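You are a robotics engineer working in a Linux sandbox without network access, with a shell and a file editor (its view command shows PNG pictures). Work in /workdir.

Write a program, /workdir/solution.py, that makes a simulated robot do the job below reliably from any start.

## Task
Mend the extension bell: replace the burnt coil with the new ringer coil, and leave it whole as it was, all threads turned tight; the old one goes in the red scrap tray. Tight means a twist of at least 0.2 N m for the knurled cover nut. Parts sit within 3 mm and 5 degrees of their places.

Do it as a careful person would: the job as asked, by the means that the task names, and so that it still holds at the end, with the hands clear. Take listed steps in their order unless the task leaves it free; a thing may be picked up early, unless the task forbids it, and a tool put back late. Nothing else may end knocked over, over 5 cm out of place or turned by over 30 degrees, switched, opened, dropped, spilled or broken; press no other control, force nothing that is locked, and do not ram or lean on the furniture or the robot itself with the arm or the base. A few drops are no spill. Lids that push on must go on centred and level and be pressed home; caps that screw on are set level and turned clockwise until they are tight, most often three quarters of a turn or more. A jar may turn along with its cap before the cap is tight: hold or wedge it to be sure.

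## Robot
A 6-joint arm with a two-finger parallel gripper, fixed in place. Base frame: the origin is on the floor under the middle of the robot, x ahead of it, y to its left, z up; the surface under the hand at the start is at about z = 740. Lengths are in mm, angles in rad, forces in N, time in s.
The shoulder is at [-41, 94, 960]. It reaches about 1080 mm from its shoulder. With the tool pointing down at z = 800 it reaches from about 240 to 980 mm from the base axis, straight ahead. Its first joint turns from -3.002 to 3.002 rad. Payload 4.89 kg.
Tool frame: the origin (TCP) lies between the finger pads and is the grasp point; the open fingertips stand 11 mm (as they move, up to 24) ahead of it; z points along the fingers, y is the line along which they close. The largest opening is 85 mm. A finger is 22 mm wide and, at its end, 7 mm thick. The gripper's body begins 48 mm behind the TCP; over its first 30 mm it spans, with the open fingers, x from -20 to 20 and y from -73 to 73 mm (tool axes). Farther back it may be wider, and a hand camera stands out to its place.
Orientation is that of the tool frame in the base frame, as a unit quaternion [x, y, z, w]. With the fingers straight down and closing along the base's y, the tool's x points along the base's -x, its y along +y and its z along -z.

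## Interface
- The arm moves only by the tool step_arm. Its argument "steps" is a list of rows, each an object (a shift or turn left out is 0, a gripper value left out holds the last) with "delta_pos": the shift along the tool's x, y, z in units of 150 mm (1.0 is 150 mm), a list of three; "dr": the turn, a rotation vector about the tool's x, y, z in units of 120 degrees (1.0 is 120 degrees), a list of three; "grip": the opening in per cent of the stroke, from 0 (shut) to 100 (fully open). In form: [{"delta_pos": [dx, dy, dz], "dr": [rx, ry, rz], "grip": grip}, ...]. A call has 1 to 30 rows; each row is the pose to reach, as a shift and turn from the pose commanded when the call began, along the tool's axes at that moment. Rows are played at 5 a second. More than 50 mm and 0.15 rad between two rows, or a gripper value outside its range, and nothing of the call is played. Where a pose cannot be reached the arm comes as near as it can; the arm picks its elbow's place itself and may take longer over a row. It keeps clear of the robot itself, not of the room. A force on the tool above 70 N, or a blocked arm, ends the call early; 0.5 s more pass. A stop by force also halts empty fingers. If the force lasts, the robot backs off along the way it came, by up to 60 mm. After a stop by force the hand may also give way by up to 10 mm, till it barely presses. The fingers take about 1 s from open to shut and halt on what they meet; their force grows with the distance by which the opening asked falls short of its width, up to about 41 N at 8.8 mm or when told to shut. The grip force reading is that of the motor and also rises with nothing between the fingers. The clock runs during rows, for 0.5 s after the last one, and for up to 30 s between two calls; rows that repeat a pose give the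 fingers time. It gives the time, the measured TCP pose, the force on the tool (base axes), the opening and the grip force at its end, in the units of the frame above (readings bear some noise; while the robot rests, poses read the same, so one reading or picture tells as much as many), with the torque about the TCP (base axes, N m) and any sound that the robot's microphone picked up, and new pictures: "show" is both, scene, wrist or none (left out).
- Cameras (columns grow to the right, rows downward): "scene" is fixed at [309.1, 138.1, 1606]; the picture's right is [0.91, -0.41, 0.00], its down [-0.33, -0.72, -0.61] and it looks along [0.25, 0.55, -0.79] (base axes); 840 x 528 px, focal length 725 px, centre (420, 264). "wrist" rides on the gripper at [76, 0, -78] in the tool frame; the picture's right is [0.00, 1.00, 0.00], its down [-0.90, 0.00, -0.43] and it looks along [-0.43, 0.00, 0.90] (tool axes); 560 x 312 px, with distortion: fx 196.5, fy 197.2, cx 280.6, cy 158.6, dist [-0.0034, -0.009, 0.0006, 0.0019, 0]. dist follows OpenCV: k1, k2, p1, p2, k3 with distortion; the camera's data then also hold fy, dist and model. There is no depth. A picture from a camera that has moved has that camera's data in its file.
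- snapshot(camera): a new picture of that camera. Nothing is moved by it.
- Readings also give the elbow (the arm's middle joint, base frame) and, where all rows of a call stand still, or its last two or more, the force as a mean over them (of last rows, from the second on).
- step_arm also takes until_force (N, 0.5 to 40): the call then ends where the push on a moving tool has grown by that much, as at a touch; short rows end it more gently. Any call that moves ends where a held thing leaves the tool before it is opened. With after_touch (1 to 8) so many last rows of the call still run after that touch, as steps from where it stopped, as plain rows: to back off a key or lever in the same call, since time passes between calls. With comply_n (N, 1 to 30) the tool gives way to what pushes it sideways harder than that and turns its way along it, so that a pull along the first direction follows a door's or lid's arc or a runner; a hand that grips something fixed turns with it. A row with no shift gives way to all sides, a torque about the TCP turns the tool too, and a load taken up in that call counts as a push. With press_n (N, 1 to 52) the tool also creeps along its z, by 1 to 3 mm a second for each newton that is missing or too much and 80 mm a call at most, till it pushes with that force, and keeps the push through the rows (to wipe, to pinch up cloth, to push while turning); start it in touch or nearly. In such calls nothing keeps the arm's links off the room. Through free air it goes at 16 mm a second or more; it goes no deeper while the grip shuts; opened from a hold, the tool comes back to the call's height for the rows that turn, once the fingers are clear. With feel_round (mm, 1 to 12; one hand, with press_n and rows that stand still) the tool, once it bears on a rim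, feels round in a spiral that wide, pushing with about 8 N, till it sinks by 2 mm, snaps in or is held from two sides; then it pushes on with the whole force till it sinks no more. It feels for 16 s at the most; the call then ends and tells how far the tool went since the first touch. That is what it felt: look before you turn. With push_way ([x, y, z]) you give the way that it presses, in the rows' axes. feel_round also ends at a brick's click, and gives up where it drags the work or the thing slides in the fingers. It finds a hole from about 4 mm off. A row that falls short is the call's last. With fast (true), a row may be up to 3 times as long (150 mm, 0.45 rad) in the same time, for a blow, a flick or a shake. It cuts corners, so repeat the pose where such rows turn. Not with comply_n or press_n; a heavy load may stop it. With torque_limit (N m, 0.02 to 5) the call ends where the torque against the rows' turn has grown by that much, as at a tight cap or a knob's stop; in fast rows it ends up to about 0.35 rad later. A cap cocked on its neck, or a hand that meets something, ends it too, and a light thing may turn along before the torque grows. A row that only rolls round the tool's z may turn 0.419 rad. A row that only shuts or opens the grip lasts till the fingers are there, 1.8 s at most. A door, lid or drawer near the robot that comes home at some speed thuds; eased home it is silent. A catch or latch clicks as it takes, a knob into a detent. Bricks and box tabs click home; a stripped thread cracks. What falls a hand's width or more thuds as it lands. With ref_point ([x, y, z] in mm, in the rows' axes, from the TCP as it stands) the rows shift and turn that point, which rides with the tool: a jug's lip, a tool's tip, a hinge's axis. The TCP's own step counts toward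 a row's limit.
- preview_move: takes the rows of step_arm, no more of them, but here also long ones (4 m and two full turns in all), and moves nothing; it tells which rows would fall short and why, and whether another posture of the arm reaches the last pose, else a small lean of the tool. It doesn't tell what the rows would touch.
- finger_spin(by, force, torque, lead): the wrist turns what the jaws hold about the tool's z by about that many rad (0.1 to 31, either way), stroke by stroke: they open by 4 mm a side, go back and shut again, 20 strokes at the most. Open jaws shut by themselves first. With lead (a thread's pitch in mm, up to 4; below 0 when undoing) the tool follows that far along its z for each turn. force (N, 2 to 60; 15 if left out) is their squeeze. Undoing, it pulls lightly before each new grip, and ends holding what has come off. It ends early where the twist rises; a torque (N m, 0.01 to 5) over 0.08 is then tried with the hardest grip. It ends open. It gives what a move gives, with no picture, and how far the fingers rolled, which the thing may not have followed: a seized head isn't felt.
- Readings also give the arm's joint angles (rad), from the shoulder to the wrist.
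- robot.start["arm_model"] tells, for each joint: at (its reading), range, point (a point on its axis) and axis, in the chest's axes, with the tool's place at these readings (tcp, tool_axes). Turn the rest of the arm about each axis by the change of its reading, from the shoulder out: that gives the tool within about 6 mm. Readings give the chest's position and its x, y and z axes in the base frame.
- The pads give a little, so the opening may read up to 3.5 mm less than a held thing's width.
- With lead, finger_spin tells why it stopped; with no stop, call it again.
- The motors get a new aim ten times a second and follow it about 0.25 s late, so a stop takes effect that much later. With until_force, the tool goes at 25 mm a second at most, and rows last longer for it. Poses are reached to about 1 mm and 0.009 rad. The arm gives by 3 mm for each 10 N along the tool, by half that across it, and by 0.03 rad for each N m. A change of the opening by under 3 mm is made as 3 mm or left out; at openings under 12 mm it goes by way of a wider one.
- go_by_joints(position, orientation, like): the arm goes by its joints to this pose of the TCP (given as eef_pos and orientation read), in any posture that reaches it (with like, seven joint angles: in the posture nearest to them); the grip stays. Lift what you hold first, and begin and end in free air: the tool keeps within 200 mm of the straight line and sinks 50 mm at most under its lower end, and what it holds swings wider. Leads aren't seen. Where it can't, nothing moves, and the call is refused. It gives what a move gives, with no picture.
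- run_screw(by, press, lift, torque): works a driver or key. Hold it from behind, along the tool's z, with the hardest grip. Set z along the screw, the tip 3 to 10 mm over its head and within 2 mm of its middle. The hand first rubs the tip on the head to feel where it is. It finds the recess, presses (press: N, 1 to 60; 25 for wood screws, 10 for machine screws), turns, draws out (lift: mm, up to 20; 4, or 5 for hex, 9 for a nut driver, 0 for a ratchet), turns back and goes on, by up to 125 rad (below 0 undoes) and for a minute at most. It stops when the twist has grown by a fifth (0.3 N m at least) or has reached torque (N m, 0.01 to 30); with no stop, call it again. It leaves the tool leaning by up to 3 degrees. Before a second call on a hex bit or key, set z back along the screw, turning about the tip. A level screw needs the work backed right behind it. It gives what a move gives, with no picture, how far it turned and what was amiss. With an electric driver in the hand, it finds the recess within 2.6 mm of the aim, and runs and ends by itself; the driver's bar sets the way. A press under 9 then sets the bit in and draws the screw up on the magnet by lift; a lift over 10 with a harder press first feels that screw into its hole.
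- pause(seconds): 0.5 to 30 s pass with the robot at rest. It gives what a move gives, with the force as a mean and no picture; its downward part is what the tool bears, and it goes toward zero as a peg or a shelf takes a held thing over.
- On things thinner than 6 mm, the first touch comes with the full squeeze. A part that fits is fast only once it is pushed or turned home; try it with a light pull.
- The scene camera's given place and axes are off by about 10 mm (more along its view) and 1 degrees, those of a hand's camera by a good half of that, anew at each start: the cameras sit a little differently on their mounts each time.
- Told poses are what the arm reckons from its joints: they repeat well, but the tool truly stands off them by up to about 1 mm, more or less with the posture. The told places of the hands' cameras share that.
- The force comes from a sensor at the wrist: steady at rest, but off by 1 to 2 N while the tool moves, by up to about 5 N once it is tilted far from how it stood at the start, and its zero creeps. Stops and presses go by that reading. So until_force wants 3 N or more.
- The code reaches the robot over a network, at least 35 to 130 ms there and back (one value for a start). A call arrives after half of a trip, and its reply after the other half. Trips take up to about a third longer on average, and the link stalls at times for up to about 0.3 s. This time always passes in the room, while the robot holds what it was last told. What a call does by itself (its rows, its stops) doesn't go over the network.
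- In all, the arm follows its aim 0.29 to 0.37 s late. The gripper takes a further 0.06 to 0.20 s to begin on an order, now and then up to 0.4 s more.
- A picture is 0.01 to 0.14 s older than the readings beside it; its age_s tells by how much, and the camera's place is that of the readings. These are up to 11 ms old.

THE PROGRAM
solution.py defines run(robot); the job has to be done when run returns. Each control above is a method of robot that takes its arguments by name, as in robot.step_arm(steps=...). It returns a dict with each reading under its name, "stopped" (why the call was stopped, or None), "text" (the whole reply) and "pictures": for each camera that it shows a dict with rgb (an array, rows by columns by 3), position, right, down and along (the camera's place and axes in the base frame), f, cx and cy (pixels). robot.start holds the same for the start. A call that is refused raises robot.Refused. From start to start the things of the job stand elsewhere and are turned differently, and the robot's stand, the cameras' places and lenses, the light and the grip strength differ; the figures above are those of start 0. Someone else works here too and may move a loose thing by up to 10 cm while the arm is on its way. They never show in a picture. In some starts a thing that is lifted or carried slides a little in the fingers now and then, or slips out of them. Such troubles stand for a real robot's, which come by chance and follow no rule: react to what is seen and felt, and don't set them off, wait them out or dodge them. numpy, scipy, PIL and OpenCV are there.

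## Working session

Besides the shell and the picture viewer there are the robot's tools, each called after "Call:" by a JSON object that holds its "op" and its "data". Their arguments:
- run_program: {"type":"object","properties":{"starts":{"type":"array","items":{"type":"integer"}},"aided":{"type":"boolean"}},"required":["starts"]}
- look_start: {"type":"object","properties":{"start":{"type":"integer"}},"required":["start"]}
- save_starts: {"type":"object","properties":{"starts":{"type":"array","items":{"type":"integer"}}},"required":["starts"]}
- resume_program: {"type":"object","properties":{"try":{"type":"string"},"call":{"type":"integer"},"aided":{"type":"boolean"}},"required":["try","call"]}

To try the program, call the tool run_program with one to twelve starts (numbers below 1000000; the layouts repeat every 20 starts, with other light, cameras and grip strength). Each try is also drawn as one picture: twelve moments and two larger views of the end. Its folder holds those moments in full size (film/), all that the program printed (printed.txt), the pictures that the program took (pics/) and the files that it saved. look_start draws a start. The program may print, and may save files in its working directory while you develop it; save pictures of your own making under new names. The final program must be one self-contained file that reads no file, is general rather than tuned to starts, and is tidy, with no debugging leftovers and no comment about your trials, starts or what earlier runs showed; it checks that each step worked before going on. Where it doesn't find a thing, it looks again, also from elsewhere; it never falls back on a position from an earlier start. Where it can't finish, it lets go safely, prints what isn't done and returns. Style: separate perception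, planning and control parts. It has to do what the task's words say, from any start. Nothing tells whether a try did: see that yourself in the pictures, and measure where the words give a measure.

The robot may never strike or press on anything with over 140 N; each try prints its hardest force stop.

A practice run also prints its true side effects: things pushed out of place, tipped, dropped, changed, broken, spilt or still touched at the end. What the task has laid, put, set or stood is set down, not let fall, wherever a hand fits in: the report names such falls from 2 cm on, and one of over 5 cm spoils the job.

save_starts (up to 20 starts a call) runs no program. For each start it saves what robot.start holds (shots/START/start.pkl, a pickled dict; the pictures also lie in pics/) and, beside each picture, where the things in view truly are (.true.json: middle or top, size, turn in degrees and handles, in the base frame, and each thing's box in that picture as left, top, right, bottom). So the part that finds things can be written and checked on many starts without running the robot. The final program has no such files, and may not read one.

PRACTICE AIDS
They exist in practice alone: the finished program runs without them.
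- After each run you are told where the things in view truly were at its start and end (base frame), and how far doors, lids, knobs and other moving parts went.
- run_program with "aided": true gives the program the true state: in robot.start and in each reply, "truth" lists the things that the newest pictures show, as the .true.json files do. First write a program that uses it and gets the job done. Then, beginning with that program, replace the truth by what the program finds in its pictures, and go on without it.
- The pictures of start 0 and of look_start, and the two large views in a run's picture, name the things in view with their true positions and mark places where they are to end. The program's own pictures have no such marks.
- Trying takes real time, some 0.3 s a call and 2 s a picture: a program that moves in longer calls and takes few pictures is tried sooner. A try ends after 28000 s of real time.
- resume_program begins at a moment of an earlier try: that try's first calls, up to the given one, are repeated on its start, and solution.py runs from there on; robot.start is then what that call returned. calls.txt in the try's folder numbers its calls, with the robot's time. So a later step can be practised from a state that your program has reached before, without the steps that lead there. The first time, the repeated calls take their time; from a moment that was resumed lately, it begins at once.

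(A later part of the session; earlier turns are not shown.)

View /tmp/m0.png

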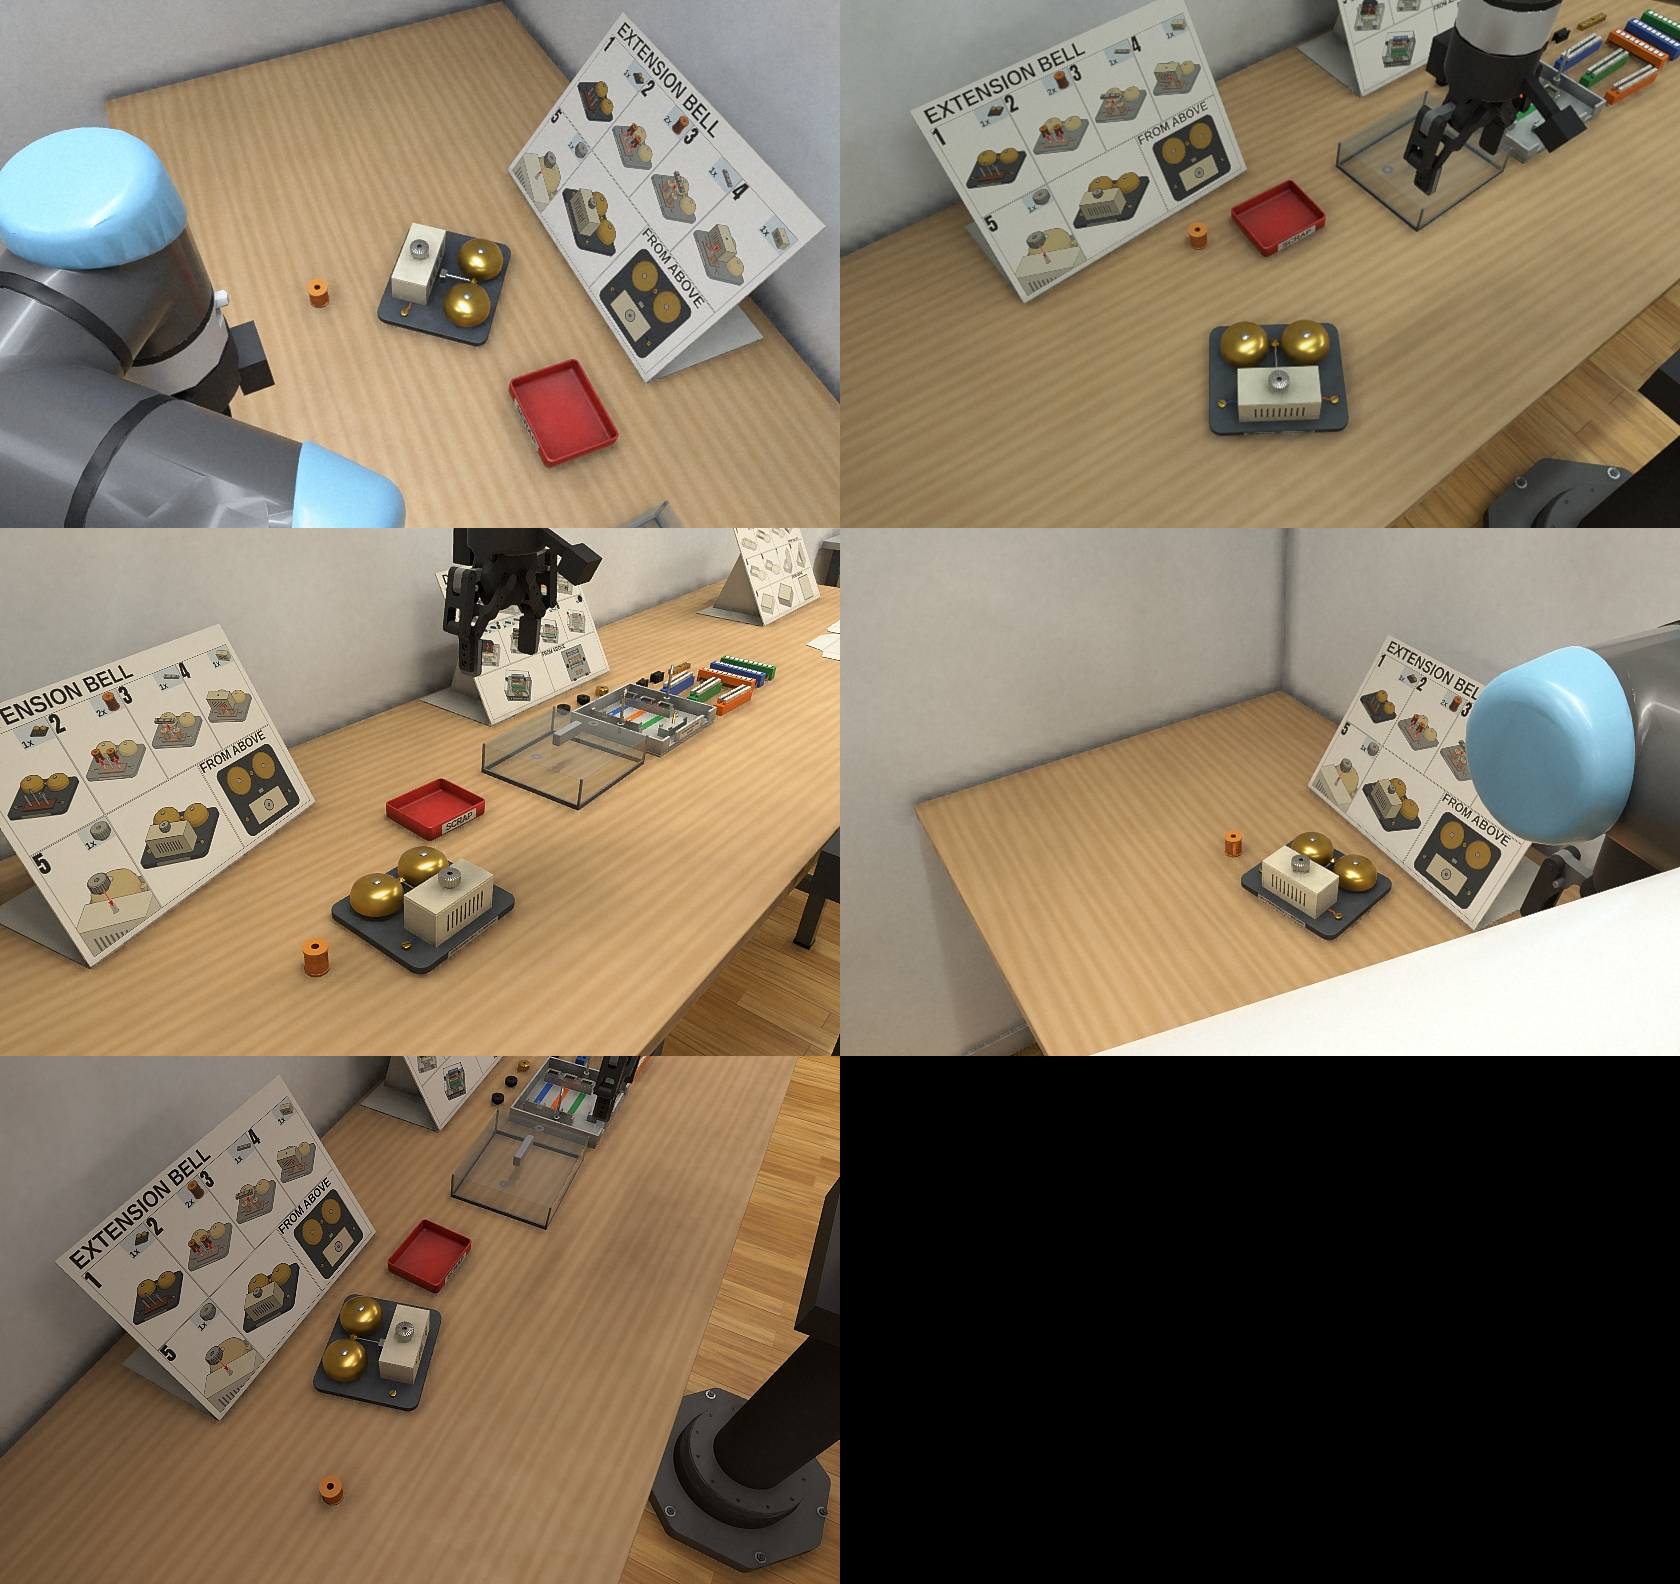

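View /tmp/m1.png

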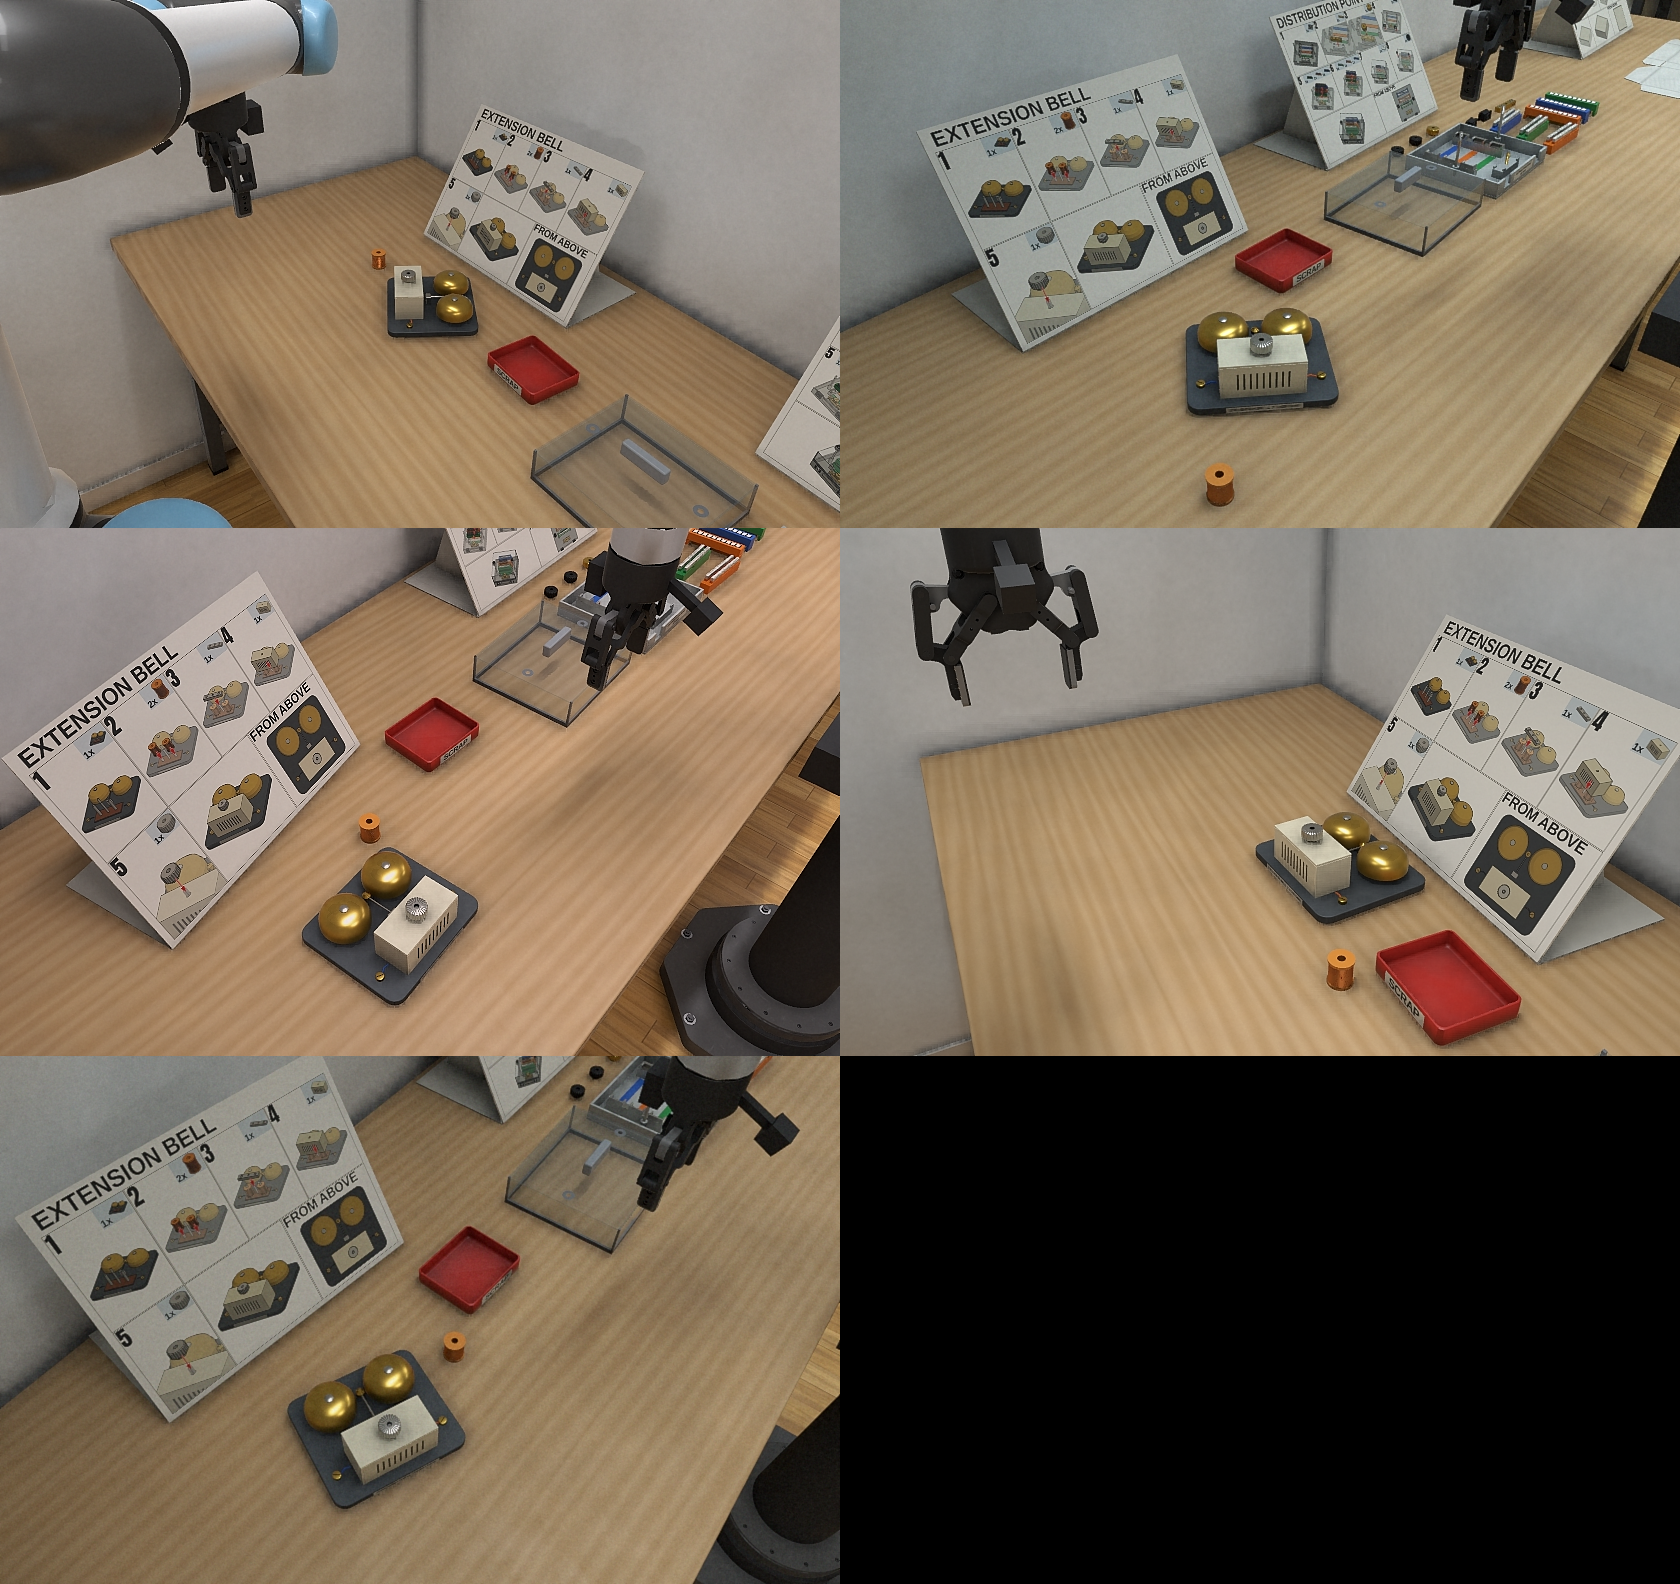

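View /tmp/m2.png

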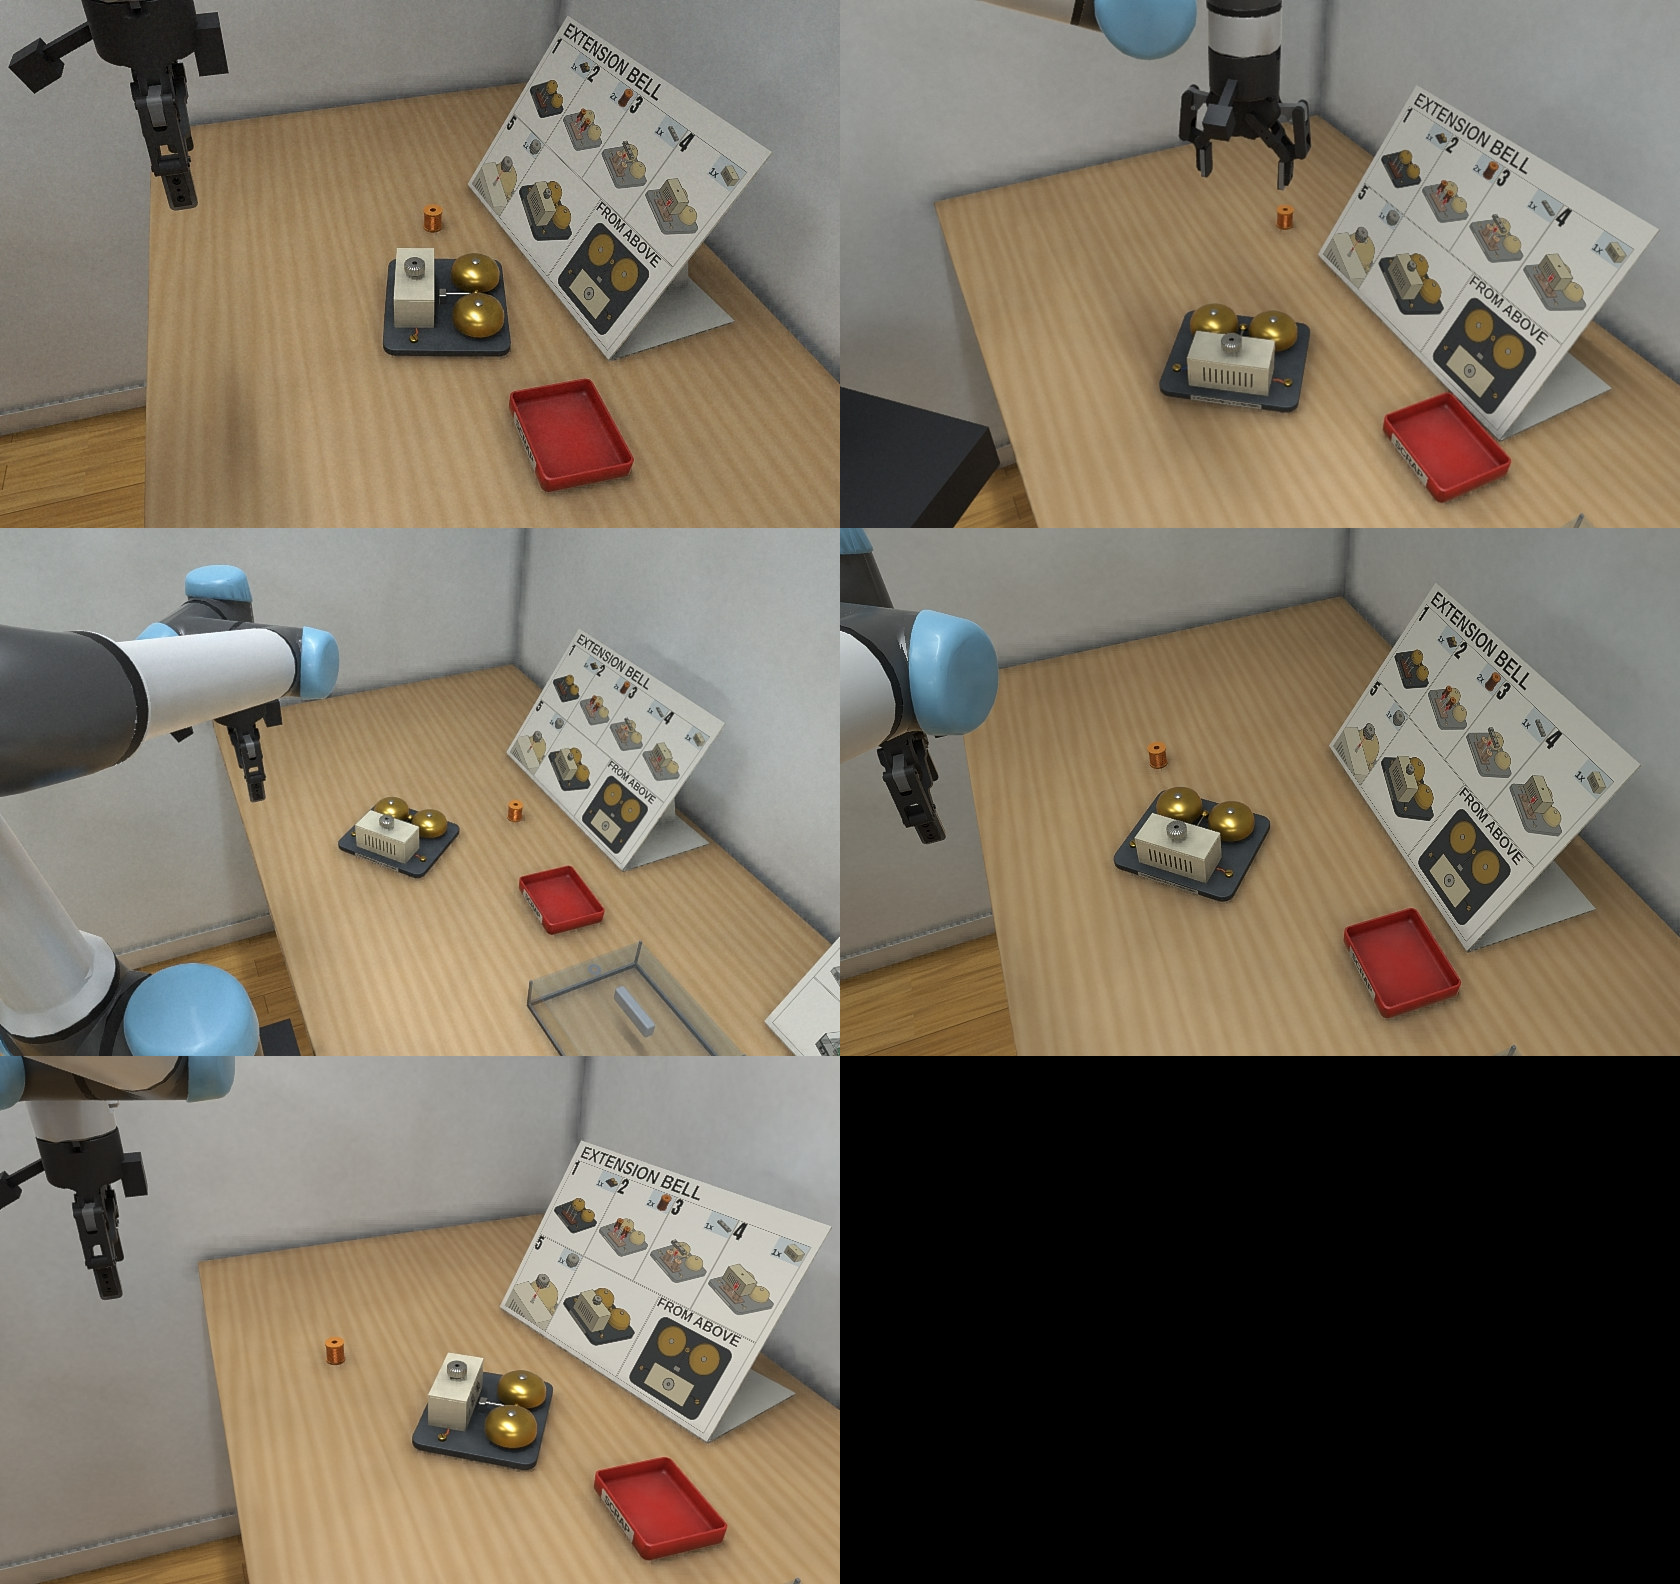

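View /tmp/m3.png

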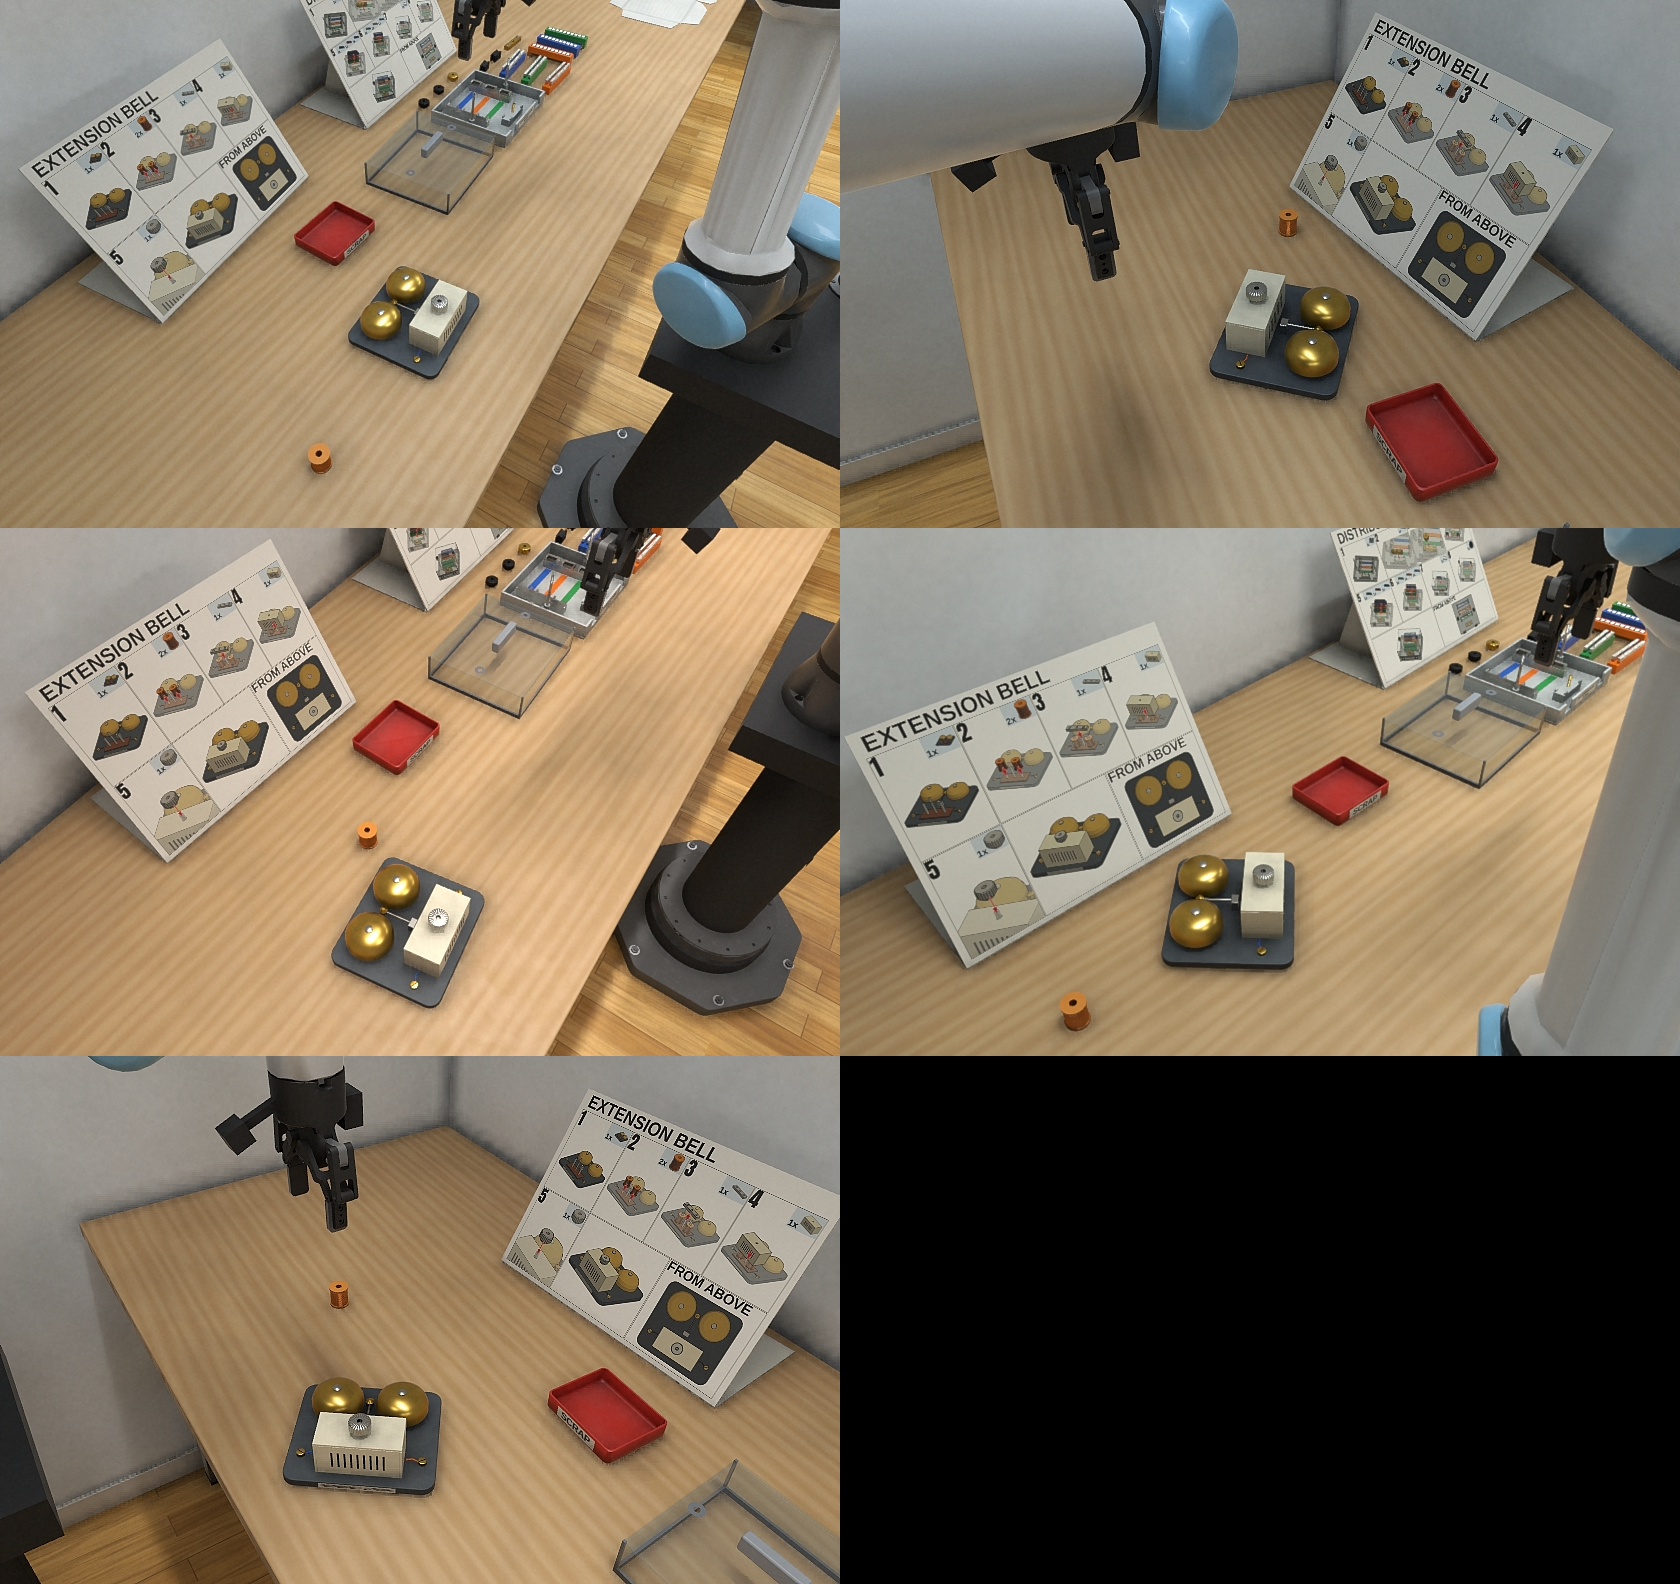

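```bash
mkdir -p /workdir/dev && cd /workdir/dev && cat > x_lib.py <<'EOF'
import numpy as np, math, pickle
from scipy.spatial.transform import Rotation as Rot, Slerp

def down(yaw):
    """tool pointing down, tool x along heading yaw"""
    c,s=math.cos(yaw),math.sin(yaw)
    return np.array([[c,s,0],[s,-c,0],[0,0,-1.]])

class Arm:
    def __init__(s,robot):
        s.r=robot; s.take(robot.start); s.sync(); s.grip=None; s.n=0
    def take(s,rep):
        s.rep=rep; s.p=np.array(rep['eef_pos'],float); s.R=Rot.from_quat(rep['orientation']).as_matrix()
        s.f=np.array(rep['force']); s.w=rep['gripper_width']; return rep
    def sync(s):
        s.cp=s.p.copy(); s.cR=s.R.copy()
    def log(s,tag):
        r=s.rep
        print(f"{tag}: t={r['t']} p={r['eef_pos']} cmd={np.round(s.cp,1)} yaw={math.degrees(math.atan2(s.R[1,0],s.R[0,0])):.1f} F={r['force']} T={r['ft_torque']} w={r['gripper_width']} g={r['grasp_force']} j6={r['joint angles'][-1]} stop={r['stopped']}")
    def rows(s,poses,grip=None):
        out=[]
        for p,R in poses:
            row={'delta_pos':list(map(float,s.cR.T@(p-s.cp)/150)),'dr':list(map(float,Rot.from_matrix(s.cR.T@R).as_rotvec()/(2*math.pi/3)))}
            if grip is not None: row['grip']=float(grip)
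            out.append(row)
        return out
    def move(s,p=None,R=None,step=40,astep=0.14,grip=None,hold=0,tag='move',**kw):
        p=s.cp.copy() if p is None else np.array(p,float); R=s.cR.copy() if R is None else R
        rv=Rot.from_matrix(s.cR.T@R).as_rotvec()
        n=max(1,math.ceil(np.linalg.norm(p-s.cp)/step),math.ceil(np.linalg.norm(rv)/astep))
        poses=[(s.cp+(p-s.cp)*k/n,s.cR@Rot.from_rotvec(rv*k/n).as_matrix()) for k in range(1,n+1)]+[(p,R)]*hold
        while poses:
            ch,poses=poses[:30],poses[30:]
            k=dict(kw)
            if poses: k.pop('show',None)
            s.take(s.r.step_arm(steps=s.rows(ch,grip),**k))
            s.cp,s.cR=ch[-1]
            if s.rep['stopped']:
                s.sync(); break
        s.log(tag); return s.rep
    def truth(s,name):
        for t in s.rep.get('truth',[]) if not isinstance(s.rep.get('truth'),dict) else s.rep['truth'].get('things',[]):
            if t['name']==name: return t
EOF
cat > e1.py <<'EOF'
def run(robot):
    a=Arm(robot)
    print(robot.start['truth'])
    nut=np.array(a.truth('knurled cover nut')['centre']); yaw=math.radians(a.truth('bell base')['yaw'])
    h=yaw+math.pi   # tool x along the bell's -x
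    a.move(nut+[0,0,150],down(yaw-math.pi/2),show='both',hold=1)
    print(a.rep['text']); print(a.rep['truth'])
    a.move(nut+[0,0,60],show='wrist',hold=1)
    a.move(nut+[0,0,60],down(h),show='wrist',hold=1)
    a.move(nut+[0,0,30],down(h),show='wrist',hold=1,grip=55)
    a.move(nut+[0,0,12],show='both',hold=1,step=10)
    a.move(grip=0,show='both')
    r=a.take(robot.finger_spin(by=-6.28,force=20,lead=-1.0)); a.sync(); a.log('spin'); print(r['text'])
    a.move(show='both'); print(a.rep['truth'])
EOF
cat x_lib.py e1.py > ../solution.py
```

```text
(no output)
```

Call:
{"op": "run_program", "data": {"starts": [2], "aided": true}}

```text
start 2: the program ran to its end; ended at 38 s after 8 calls; force stops 0; side effects: none; picture: runs/002_start2/film.png
truly, at the start (base frame, mm): bell base middle [488.0, 512.0, 777.0], turned -89.0 degrees; ringer coil middle [504.0, 668.0, 756.0], turned 22.0 degrees; coil cover middle [447.0, 512.0, 777.0], turned -89.0 degrees; knurled cover nut middle [447.0, 512.0, 810.0], turned -89.0 degrees; red scrap tray top [635.0, 335.0, 744.0], turned -93.0 degrees; scrap tray middle [635.0, 335.0, 752.0], turned -93.0 degrees
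truly, at the end (base frame, mm): bell base middle [488.0, 512.0, 777.0], turned -89.0 degrees; ringer coil middle [504.0, 668.0, 756.0], turned 22.0 degrees; coil cover middle [447.0, 512.0, 777.0], turned -89.0 degrees; knurled cover nut middle [447.0, 512.0, 811.0], turned -90.0 degrees; scrap tray middle [635.0, 335.0, 752.0], turned -93.0 degrees; bell leaflet middle [830.0, 669.0, 873.0], turned -75.0 degrees
[120.0, 100.0, 25.0], 'yaw': -93.0, 'tilt': 0, 'foot_top_z': [740.0, 765.0]}, {'name': 'bell leaflet', 'centre': [830.0, 669.0, 873.0], 'size': [420.0, 193.0, 265.0], 'yaw': -75.0, 'tilt': 0, 'foot_top_z': [740.0, 1005.0]}]
move: t=3.3 p=[446.9, 511.3, 870.1] cmd=[447. 512. 870.] yaw=-179.0 F=[0.1, 0.1, 0.0] T=[-0.01, 0.02, 0.01] w=85.2 g=0.1 j6=0.695 stop=None
move: t=6.7 p=[447.1, 511.4, 870.1] cmd=[447. 512. 870.] yaw=91.0 F=[0.0, 0.4, 0.3] T=[-0.08, -0.02, -0.01] w=85.2 g=0.0 j6=2.265 stop=None
move: t=7.8 p=[447.2, 511.5, 839.9] cmd=[447. 512. 840.] yaw=91.0 F=[0.2, 0.0, 0.2] T=[-0.02, 0.03, 0.01] w=47.1 g=0.1 j6=2.265 stop=None
move: t=9.2 p=[447.3, 511.7, 823.1] cmd=[447. 512. 822.] yaw=91.0 F=[0.2, 0.4, 2.2] T=[-0.02, 0.0, 0.01] w=47.1 g=0.1 j6=2.265 stop=None
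move: t=11.0 p=[447.2, 511.6, 826.0] cmd=[447. 512. 822.] yaw=91.0 F=[-0.9, -0.9, 7.7] T=[0.0, -0.01, 0.01] w=26.0 g=46.1 j6=2.265 stop=None
spin: t=37.0 p=[447.2, 511.9, 826.7] cmd=[447.2 511.9 826.7] yaw=-89.5 F=[-0.1, 0.1, 0.0] T=[-0.02, -0.01, 0.0] w=38.4 g=0.0 j6=-0.867 stop=None
t: 37.0
eef_pos: [447.2, 511.9, 826.7]
orientation: [0.71, -0.704, 0.001, -0.001]
force: [-0.1, 0.1, 0.0]
mean force: [0.05, 0.05, 0.01]
ft_torque: [-0.02, -0.01, 0.0]
gripper_width: 38.4
grasp_force: 0.0
joint angles: [0.714, 0.562, 0.0, 1.705, 2.269, 1.571, -0.867]
elbow: [226.1, 153.2, 1320.1]
chest position: [-0.1, 0.0, 959.8]
chest axes: [[1.0, 0.0, 0.0], [0.0, 1.0, 0.0], [0.0, 0.0, 1.0]]
fingers rolled: -6.283
strokes: 3
move: t=37.9 p=[447.2, 511.9, 826.7] cmd=[447.2 511.9 826.7] yaw=-89.5 F=[-0.2, 0.1, -0.2] T=[-0.03, -0.03, 0.0] w=38.4 g=0.0 j6=-0.867 stop=None
[{'name': 'bell base', 'centre': [488.0, 512.0, 777.0], 'size': [180.0, 160.0, 74.0], 'yaw': -89.0, 'tilt': 0, 'foot_top_z': [740.0, 814.0]}, {'name': 'ringer coil', 'centre': [504.0, 668.0, 756.0], 'size': [28.0, 28.0, 32.0], 'yaw': 22.0, 'tilt': 0, 'foot_top_z': [740.0, 772.0]}, {'name': 'coil cover', 'centre': [447.0, 512.0, 777.0], 'size': [102.0, 50.0, 49.0], 'yaw': -89.0, 'tilt': 0, 'foot_top_z': [753.0, 802.0]}, {'name': 'knurled cover nut', 'centre': [447.0, 512.0, 811.0], 'size': [26.0, 26.0, 16.0], 'yaw': -90.0, 'tilt': 0, 'foot_top_z': [803.0, 819.0]}, {'name': 'scrap tray', 'centre': [635.0, 335.0, 752.0], 'size': [120.0, 100.0, 25.0], 'yaw': -93.0, 'tilt': 0, 'foot_top_z': [740.0, 765.0]}, {'name': 'bell leaflet', 'centre': [830.0, 669.0, 873.0], 'size': [420.0, 193.0, 265.0], 'yaw': -75.0, 'tilt': 0, 'foot_top_z': [740.0, 1005.0]}]
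```

```bash
cd /workdir; ls -R runs/002_start2 | head -60; cat runs/002_start2/calls.txt | cut -c1-300; head -c 2500 runs/002_start2/printed.txt
cat > dev/mont.py <<'EOF'
import sys
from PIL import Image
# usage: mont.py out cols scale files...
out,cols,sc=sys.argv[1],int(sys.argv[2]),float(sys.argv[3]); fs=sys.argv[4:]
ims=[Image.open(f).convert('RGB') for f in fs]
ims=[i.resize((int(i.width*sc),int(i.height*sc)),Image.LANCZOS) for i in ims]
w=max(i.width for i in ims);h=max(i.height for i in ims)
W=Image.new('RGB',(w*cols,h*((len(ims)+cols-1)//cols)))
for k,i in enumerate(ims): W.paste(i,((k%cols)*w,(k//cols)*h))
W.save(out)
EOF
python3 dev/mont.py /tmp/a.png 2 1.5 runs/002_start2/pics/*wrist.png
```

```text
runs/002_start2:
calls.txt
film
film.png
pics
printed.txt
solution.py

runs/002_start2/film:
00_0s.png
01_2s.png
02_2s.png
03_8s.png
04_9s.png
05_9s.png
06_11s.png
07_11s.png
08_37s.png
09_38s.png
10_38s.png
11_38s.png

runs/002_start2/pics:
000_scene.json
000_scene.png
000_wrist.json
000_wrist.png
001_scene.json
001_scene.png
001_wrist.json
001_wrist.png
002_wrist.json
002_wrist.png
003_wrist.json
003_wrist.png
004_wrist.json
004_wrist.png
006_scene.json
006_scene.png
006_wrist.json
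006_wrist.png
007_scene.json
007_scene.png
007_wrist.json
007_wrist.png
010_scene.json
010_scene.png
010_wrist.json
010_wrist.png
1 1.7 s step_arm
2 3.3 s step_arm
3 6.7 s step_arm
4 7.8 s step_arm
5 9.2 s step_arm
6 11.0 s step_arm
7 37.0 s finger_spin
8 37.9 s step_arm
[{'name': 'bell base', 'centre': [488.0, 512.0, 777.0], 'size': [180.0, 160.0, 74.0], 'yaw': -89.0, 'tilt': 0, 'foot_top_z': [740.0, 814.0]}, {'name': 'ringer coil', 'centre': [504.0, 668.0, 756.0], 'size': [28.0, 28.0, 32.0], 'yaw': 22.0, 'tilt': 0, 'foot_top_z': [740.0, 772.0]}, {'name': 'coil cover', 'centre': [447.0, 512.0, 777.0], 'size': [102.0, 50.0, 49.0], 'yaw': -89.0, 'tilt': 0, 'foot_top_z': [753.0, 802.0]}, {'name': 'knurled cover nut', 'centre': [447.0, 512.0, 810.0], 'size': [26.0, 26.0, 16.0], 'yaw': -89.0, 'tilt': 0, 'foot_top_z': [802.0, 818.0]}, {'name': 'red scrap tray', 'top': [635.0, 335.0, 744.0], 'size': [108.0, 88.0], 'yaw': -93.0}, {'name': 'scrap tray', 'centre': [635.0, 335.0, 752.0], 'size': [120.0, 100.0, 25.0], 'yaw': -93.0, 'tilt': 0, 'foot_top_z': [740.0, 765.0]}]
move: t=1.7 p=[446.8, 511.9, 960.0] cmd=[447. 512. 960.] yaw=-179.0 F=[0.1, -0.3, 0.2] T=[0.02, 0.01, 0.01] w=85.2 g=0.0 j6=0.695 stop=None
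t: 1.7
eef_pos: [446.8, 511.9, 960.0]
orientation: [-0.009, 1.0, 0.001, 0.001]
force: [0.1, -0.3, 0.2]
ft_torque: [0.02, 0.01, 0.01]
gripper_width: 85.2
grasp_force: 0.0
joint angles: [0.714, 0.398, 0.0, 1.566, 1.967, 1.571, 0.695]
elbow: [180.0, 113.0, 1351.9]
joints allow a turn about the tool's z of: [2.269, -3.665]
chest position: [-0.1, 0.0, 959.8]
chest axes: [[1.0, 0.0, 0.0], [0.0, 1.0, 0.0], [0.0, 0.0, 1.0]]
[{'name': 'bell base', 'centre': [488.0, 512.0, 777.0], 'size': [180.0, 160.0, 74.0], 'yaw': -89.0, 'tilt': 0, 'foot_top_z': [740.0, 814.0]}, {'name': 'ringer coil', 'centre': [504.0, 668.0, 756.0], 'size': [28.0, 28.0, 32.0], 'yaw': 22.0, 'tilt': 0, 'foot_top_z': [740.0, 772.0]}, {'name': 'coil cover', 'centre': [447.0, 512.0, 777.0], 'size': [102.0, 50.0, 49.0], 'yaw': -89.0, 'tilt': 0, 'foot_top_z': [753.0, 802.0]}, {'name': 'knurled cover nut', 'centre': [447.0, 512.0, 810.0], 'size': [26.0, 26.0, 16.0], 'yaw': -89.0, 'tilt': 0, 'foot_top_z': [802.0, 818.0]}, {'name': 'red scrap tray', 'top': [635.0, 335.0, 744.0], 'size': [108.0, 88.0], 'yaw': -93.0}, {'name': 'scrap tray', 'centre': [635.0, 335.0, 752.0], 'size': [120.0, 100.0, 25.0], 'yaw': -93.0, 'tilt': 0, 'foot_top_z': [740.0, 765.0]}, {'name': 'bell leaflet', 'centre': [830.0, 669.0, 873.0], 'size': [420.0, 193.0, 265.0], 'yaw': -75.0, 'tilt': 0, 'foot_top_z': [740.0, 1005.0]}]
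move: t=3.3 p=[446.9, 511.3, 870.1] cmd=[447. 512. 870.] yaw=-179.0 F=[0.1, 0.1, 0.0] T=[-0.01, 0.02, 0.01] w=85.2 g=0.1 j6=0.695 stop=None
move: t=6.7 p=[447.1, 511.4, 870.1] cmd=
```

View /tmp/a.png

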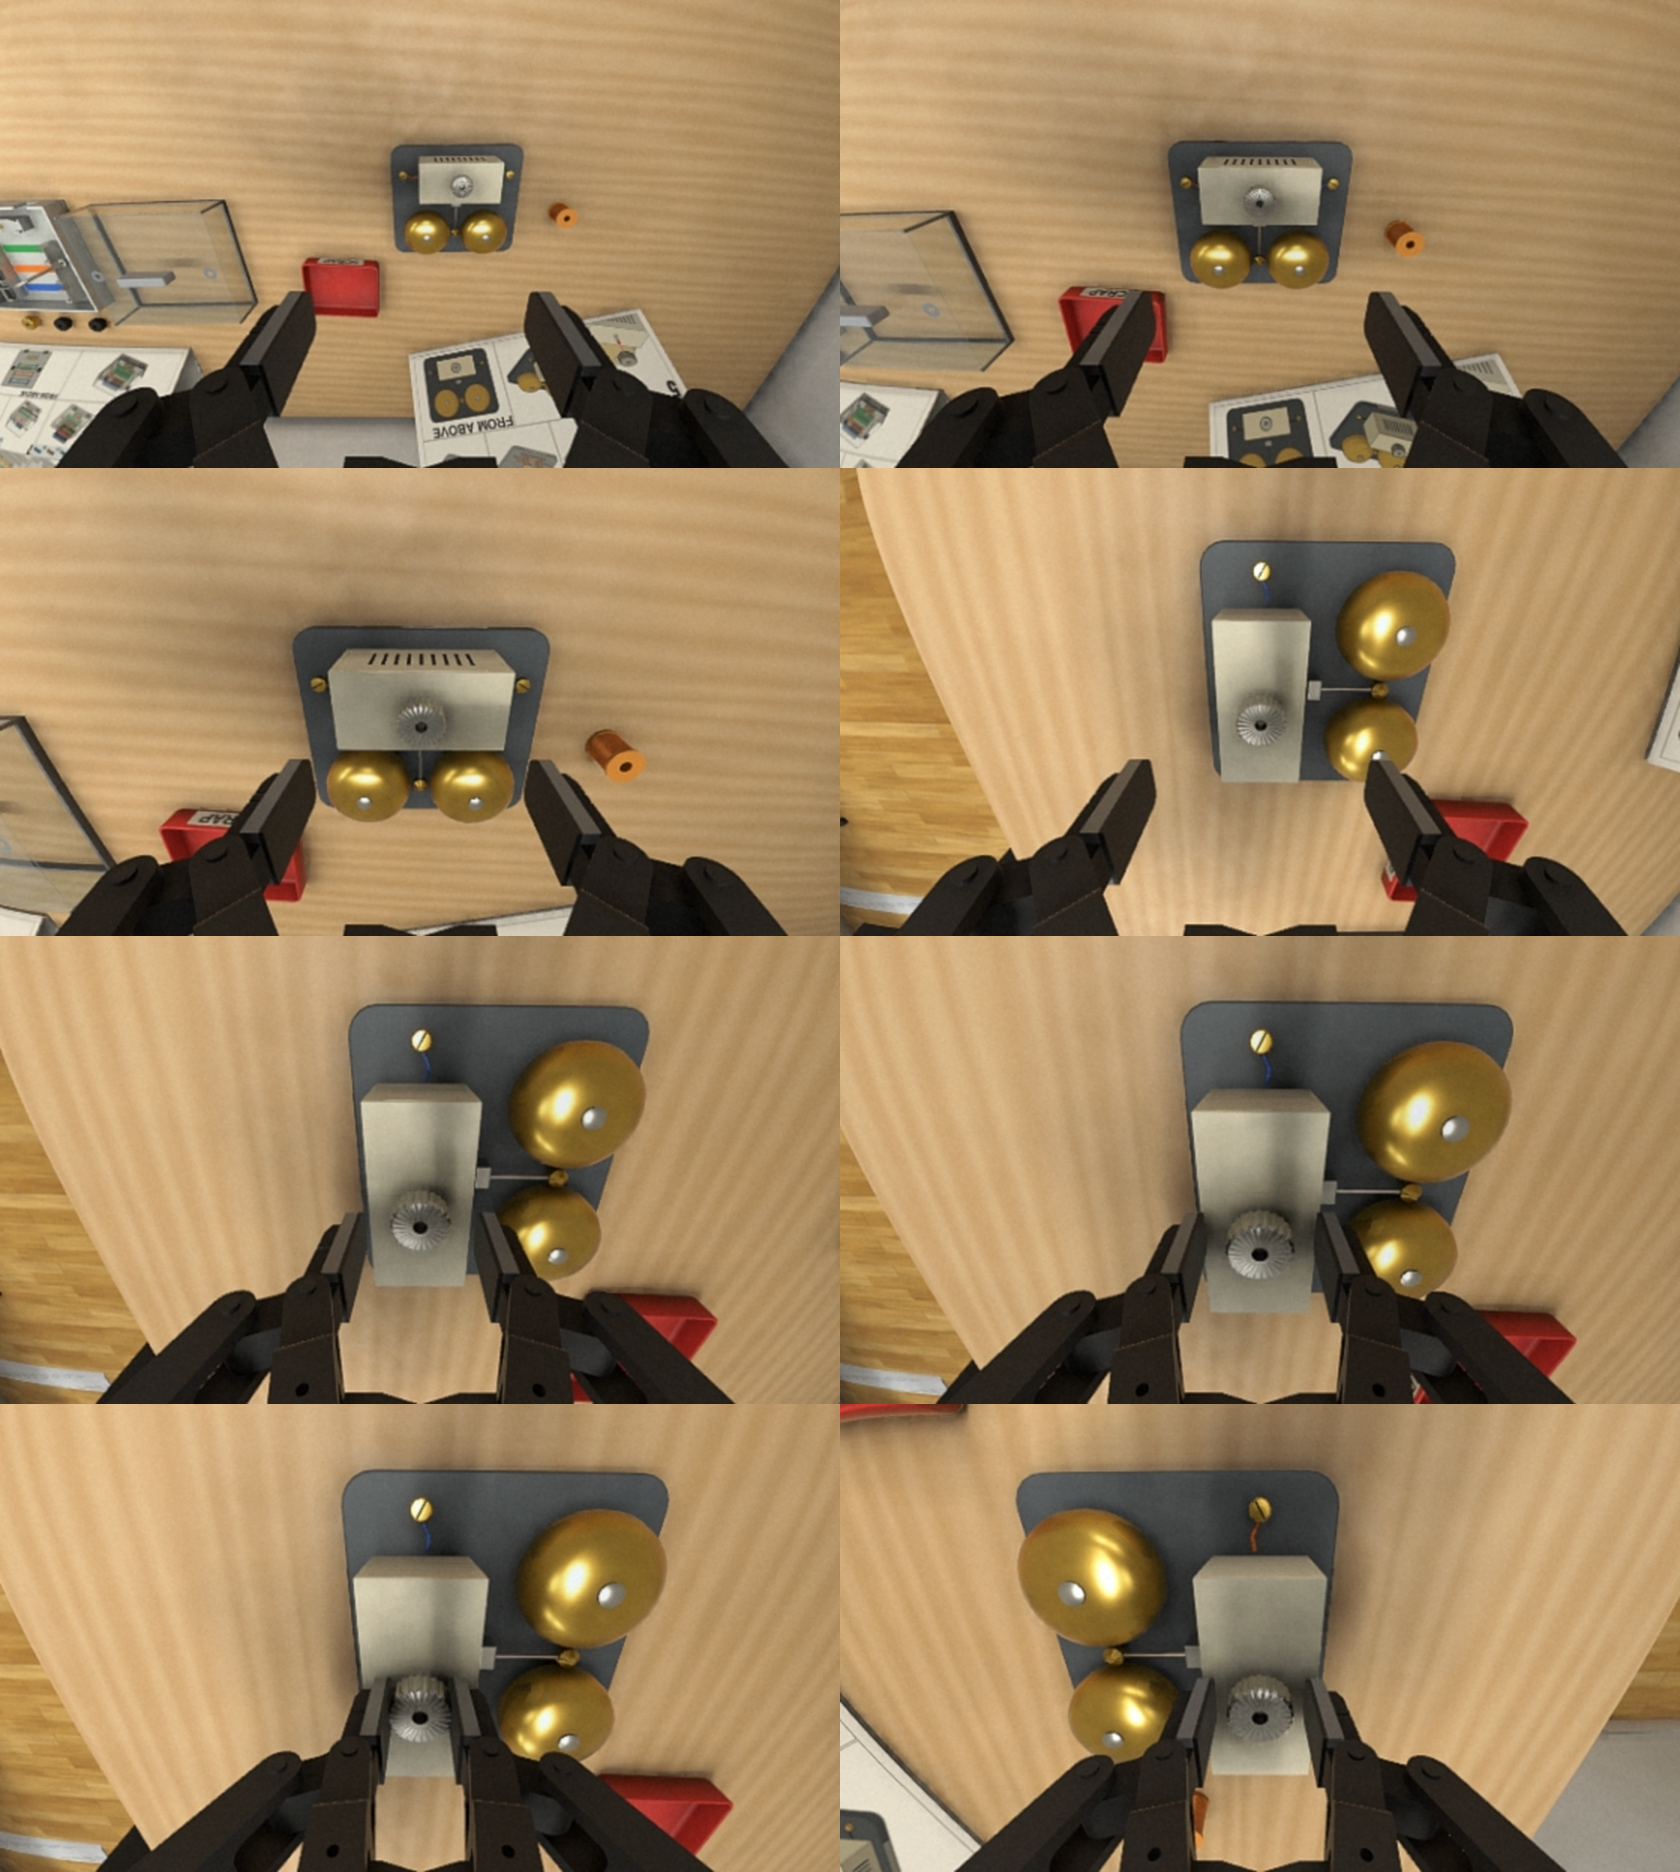

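```bash
cd /workdir/dev && cat > e2.py <<'EOF'
def run(robot):
    a=Arm(robot)
    a.move(a.cp+[0,0,1.0])
    for k in range(8):
        r=a.take(robot.finger_spin(by=-6.28,force=20,lead=-1.0)); a.sync(); a.log('spin'); print(r['text'].split('chest axes')[1][50:])
        a.move(show='wrist'); print(a.truth('knurled cover nut'))
        if a.w<28: break
    a.move(a.cp+[0,0,30],show='both',step=10); print(a.rep['truth'])
EOF
cat x_lib.py e2.py > ../solution.py
```

```text
(no output)
```

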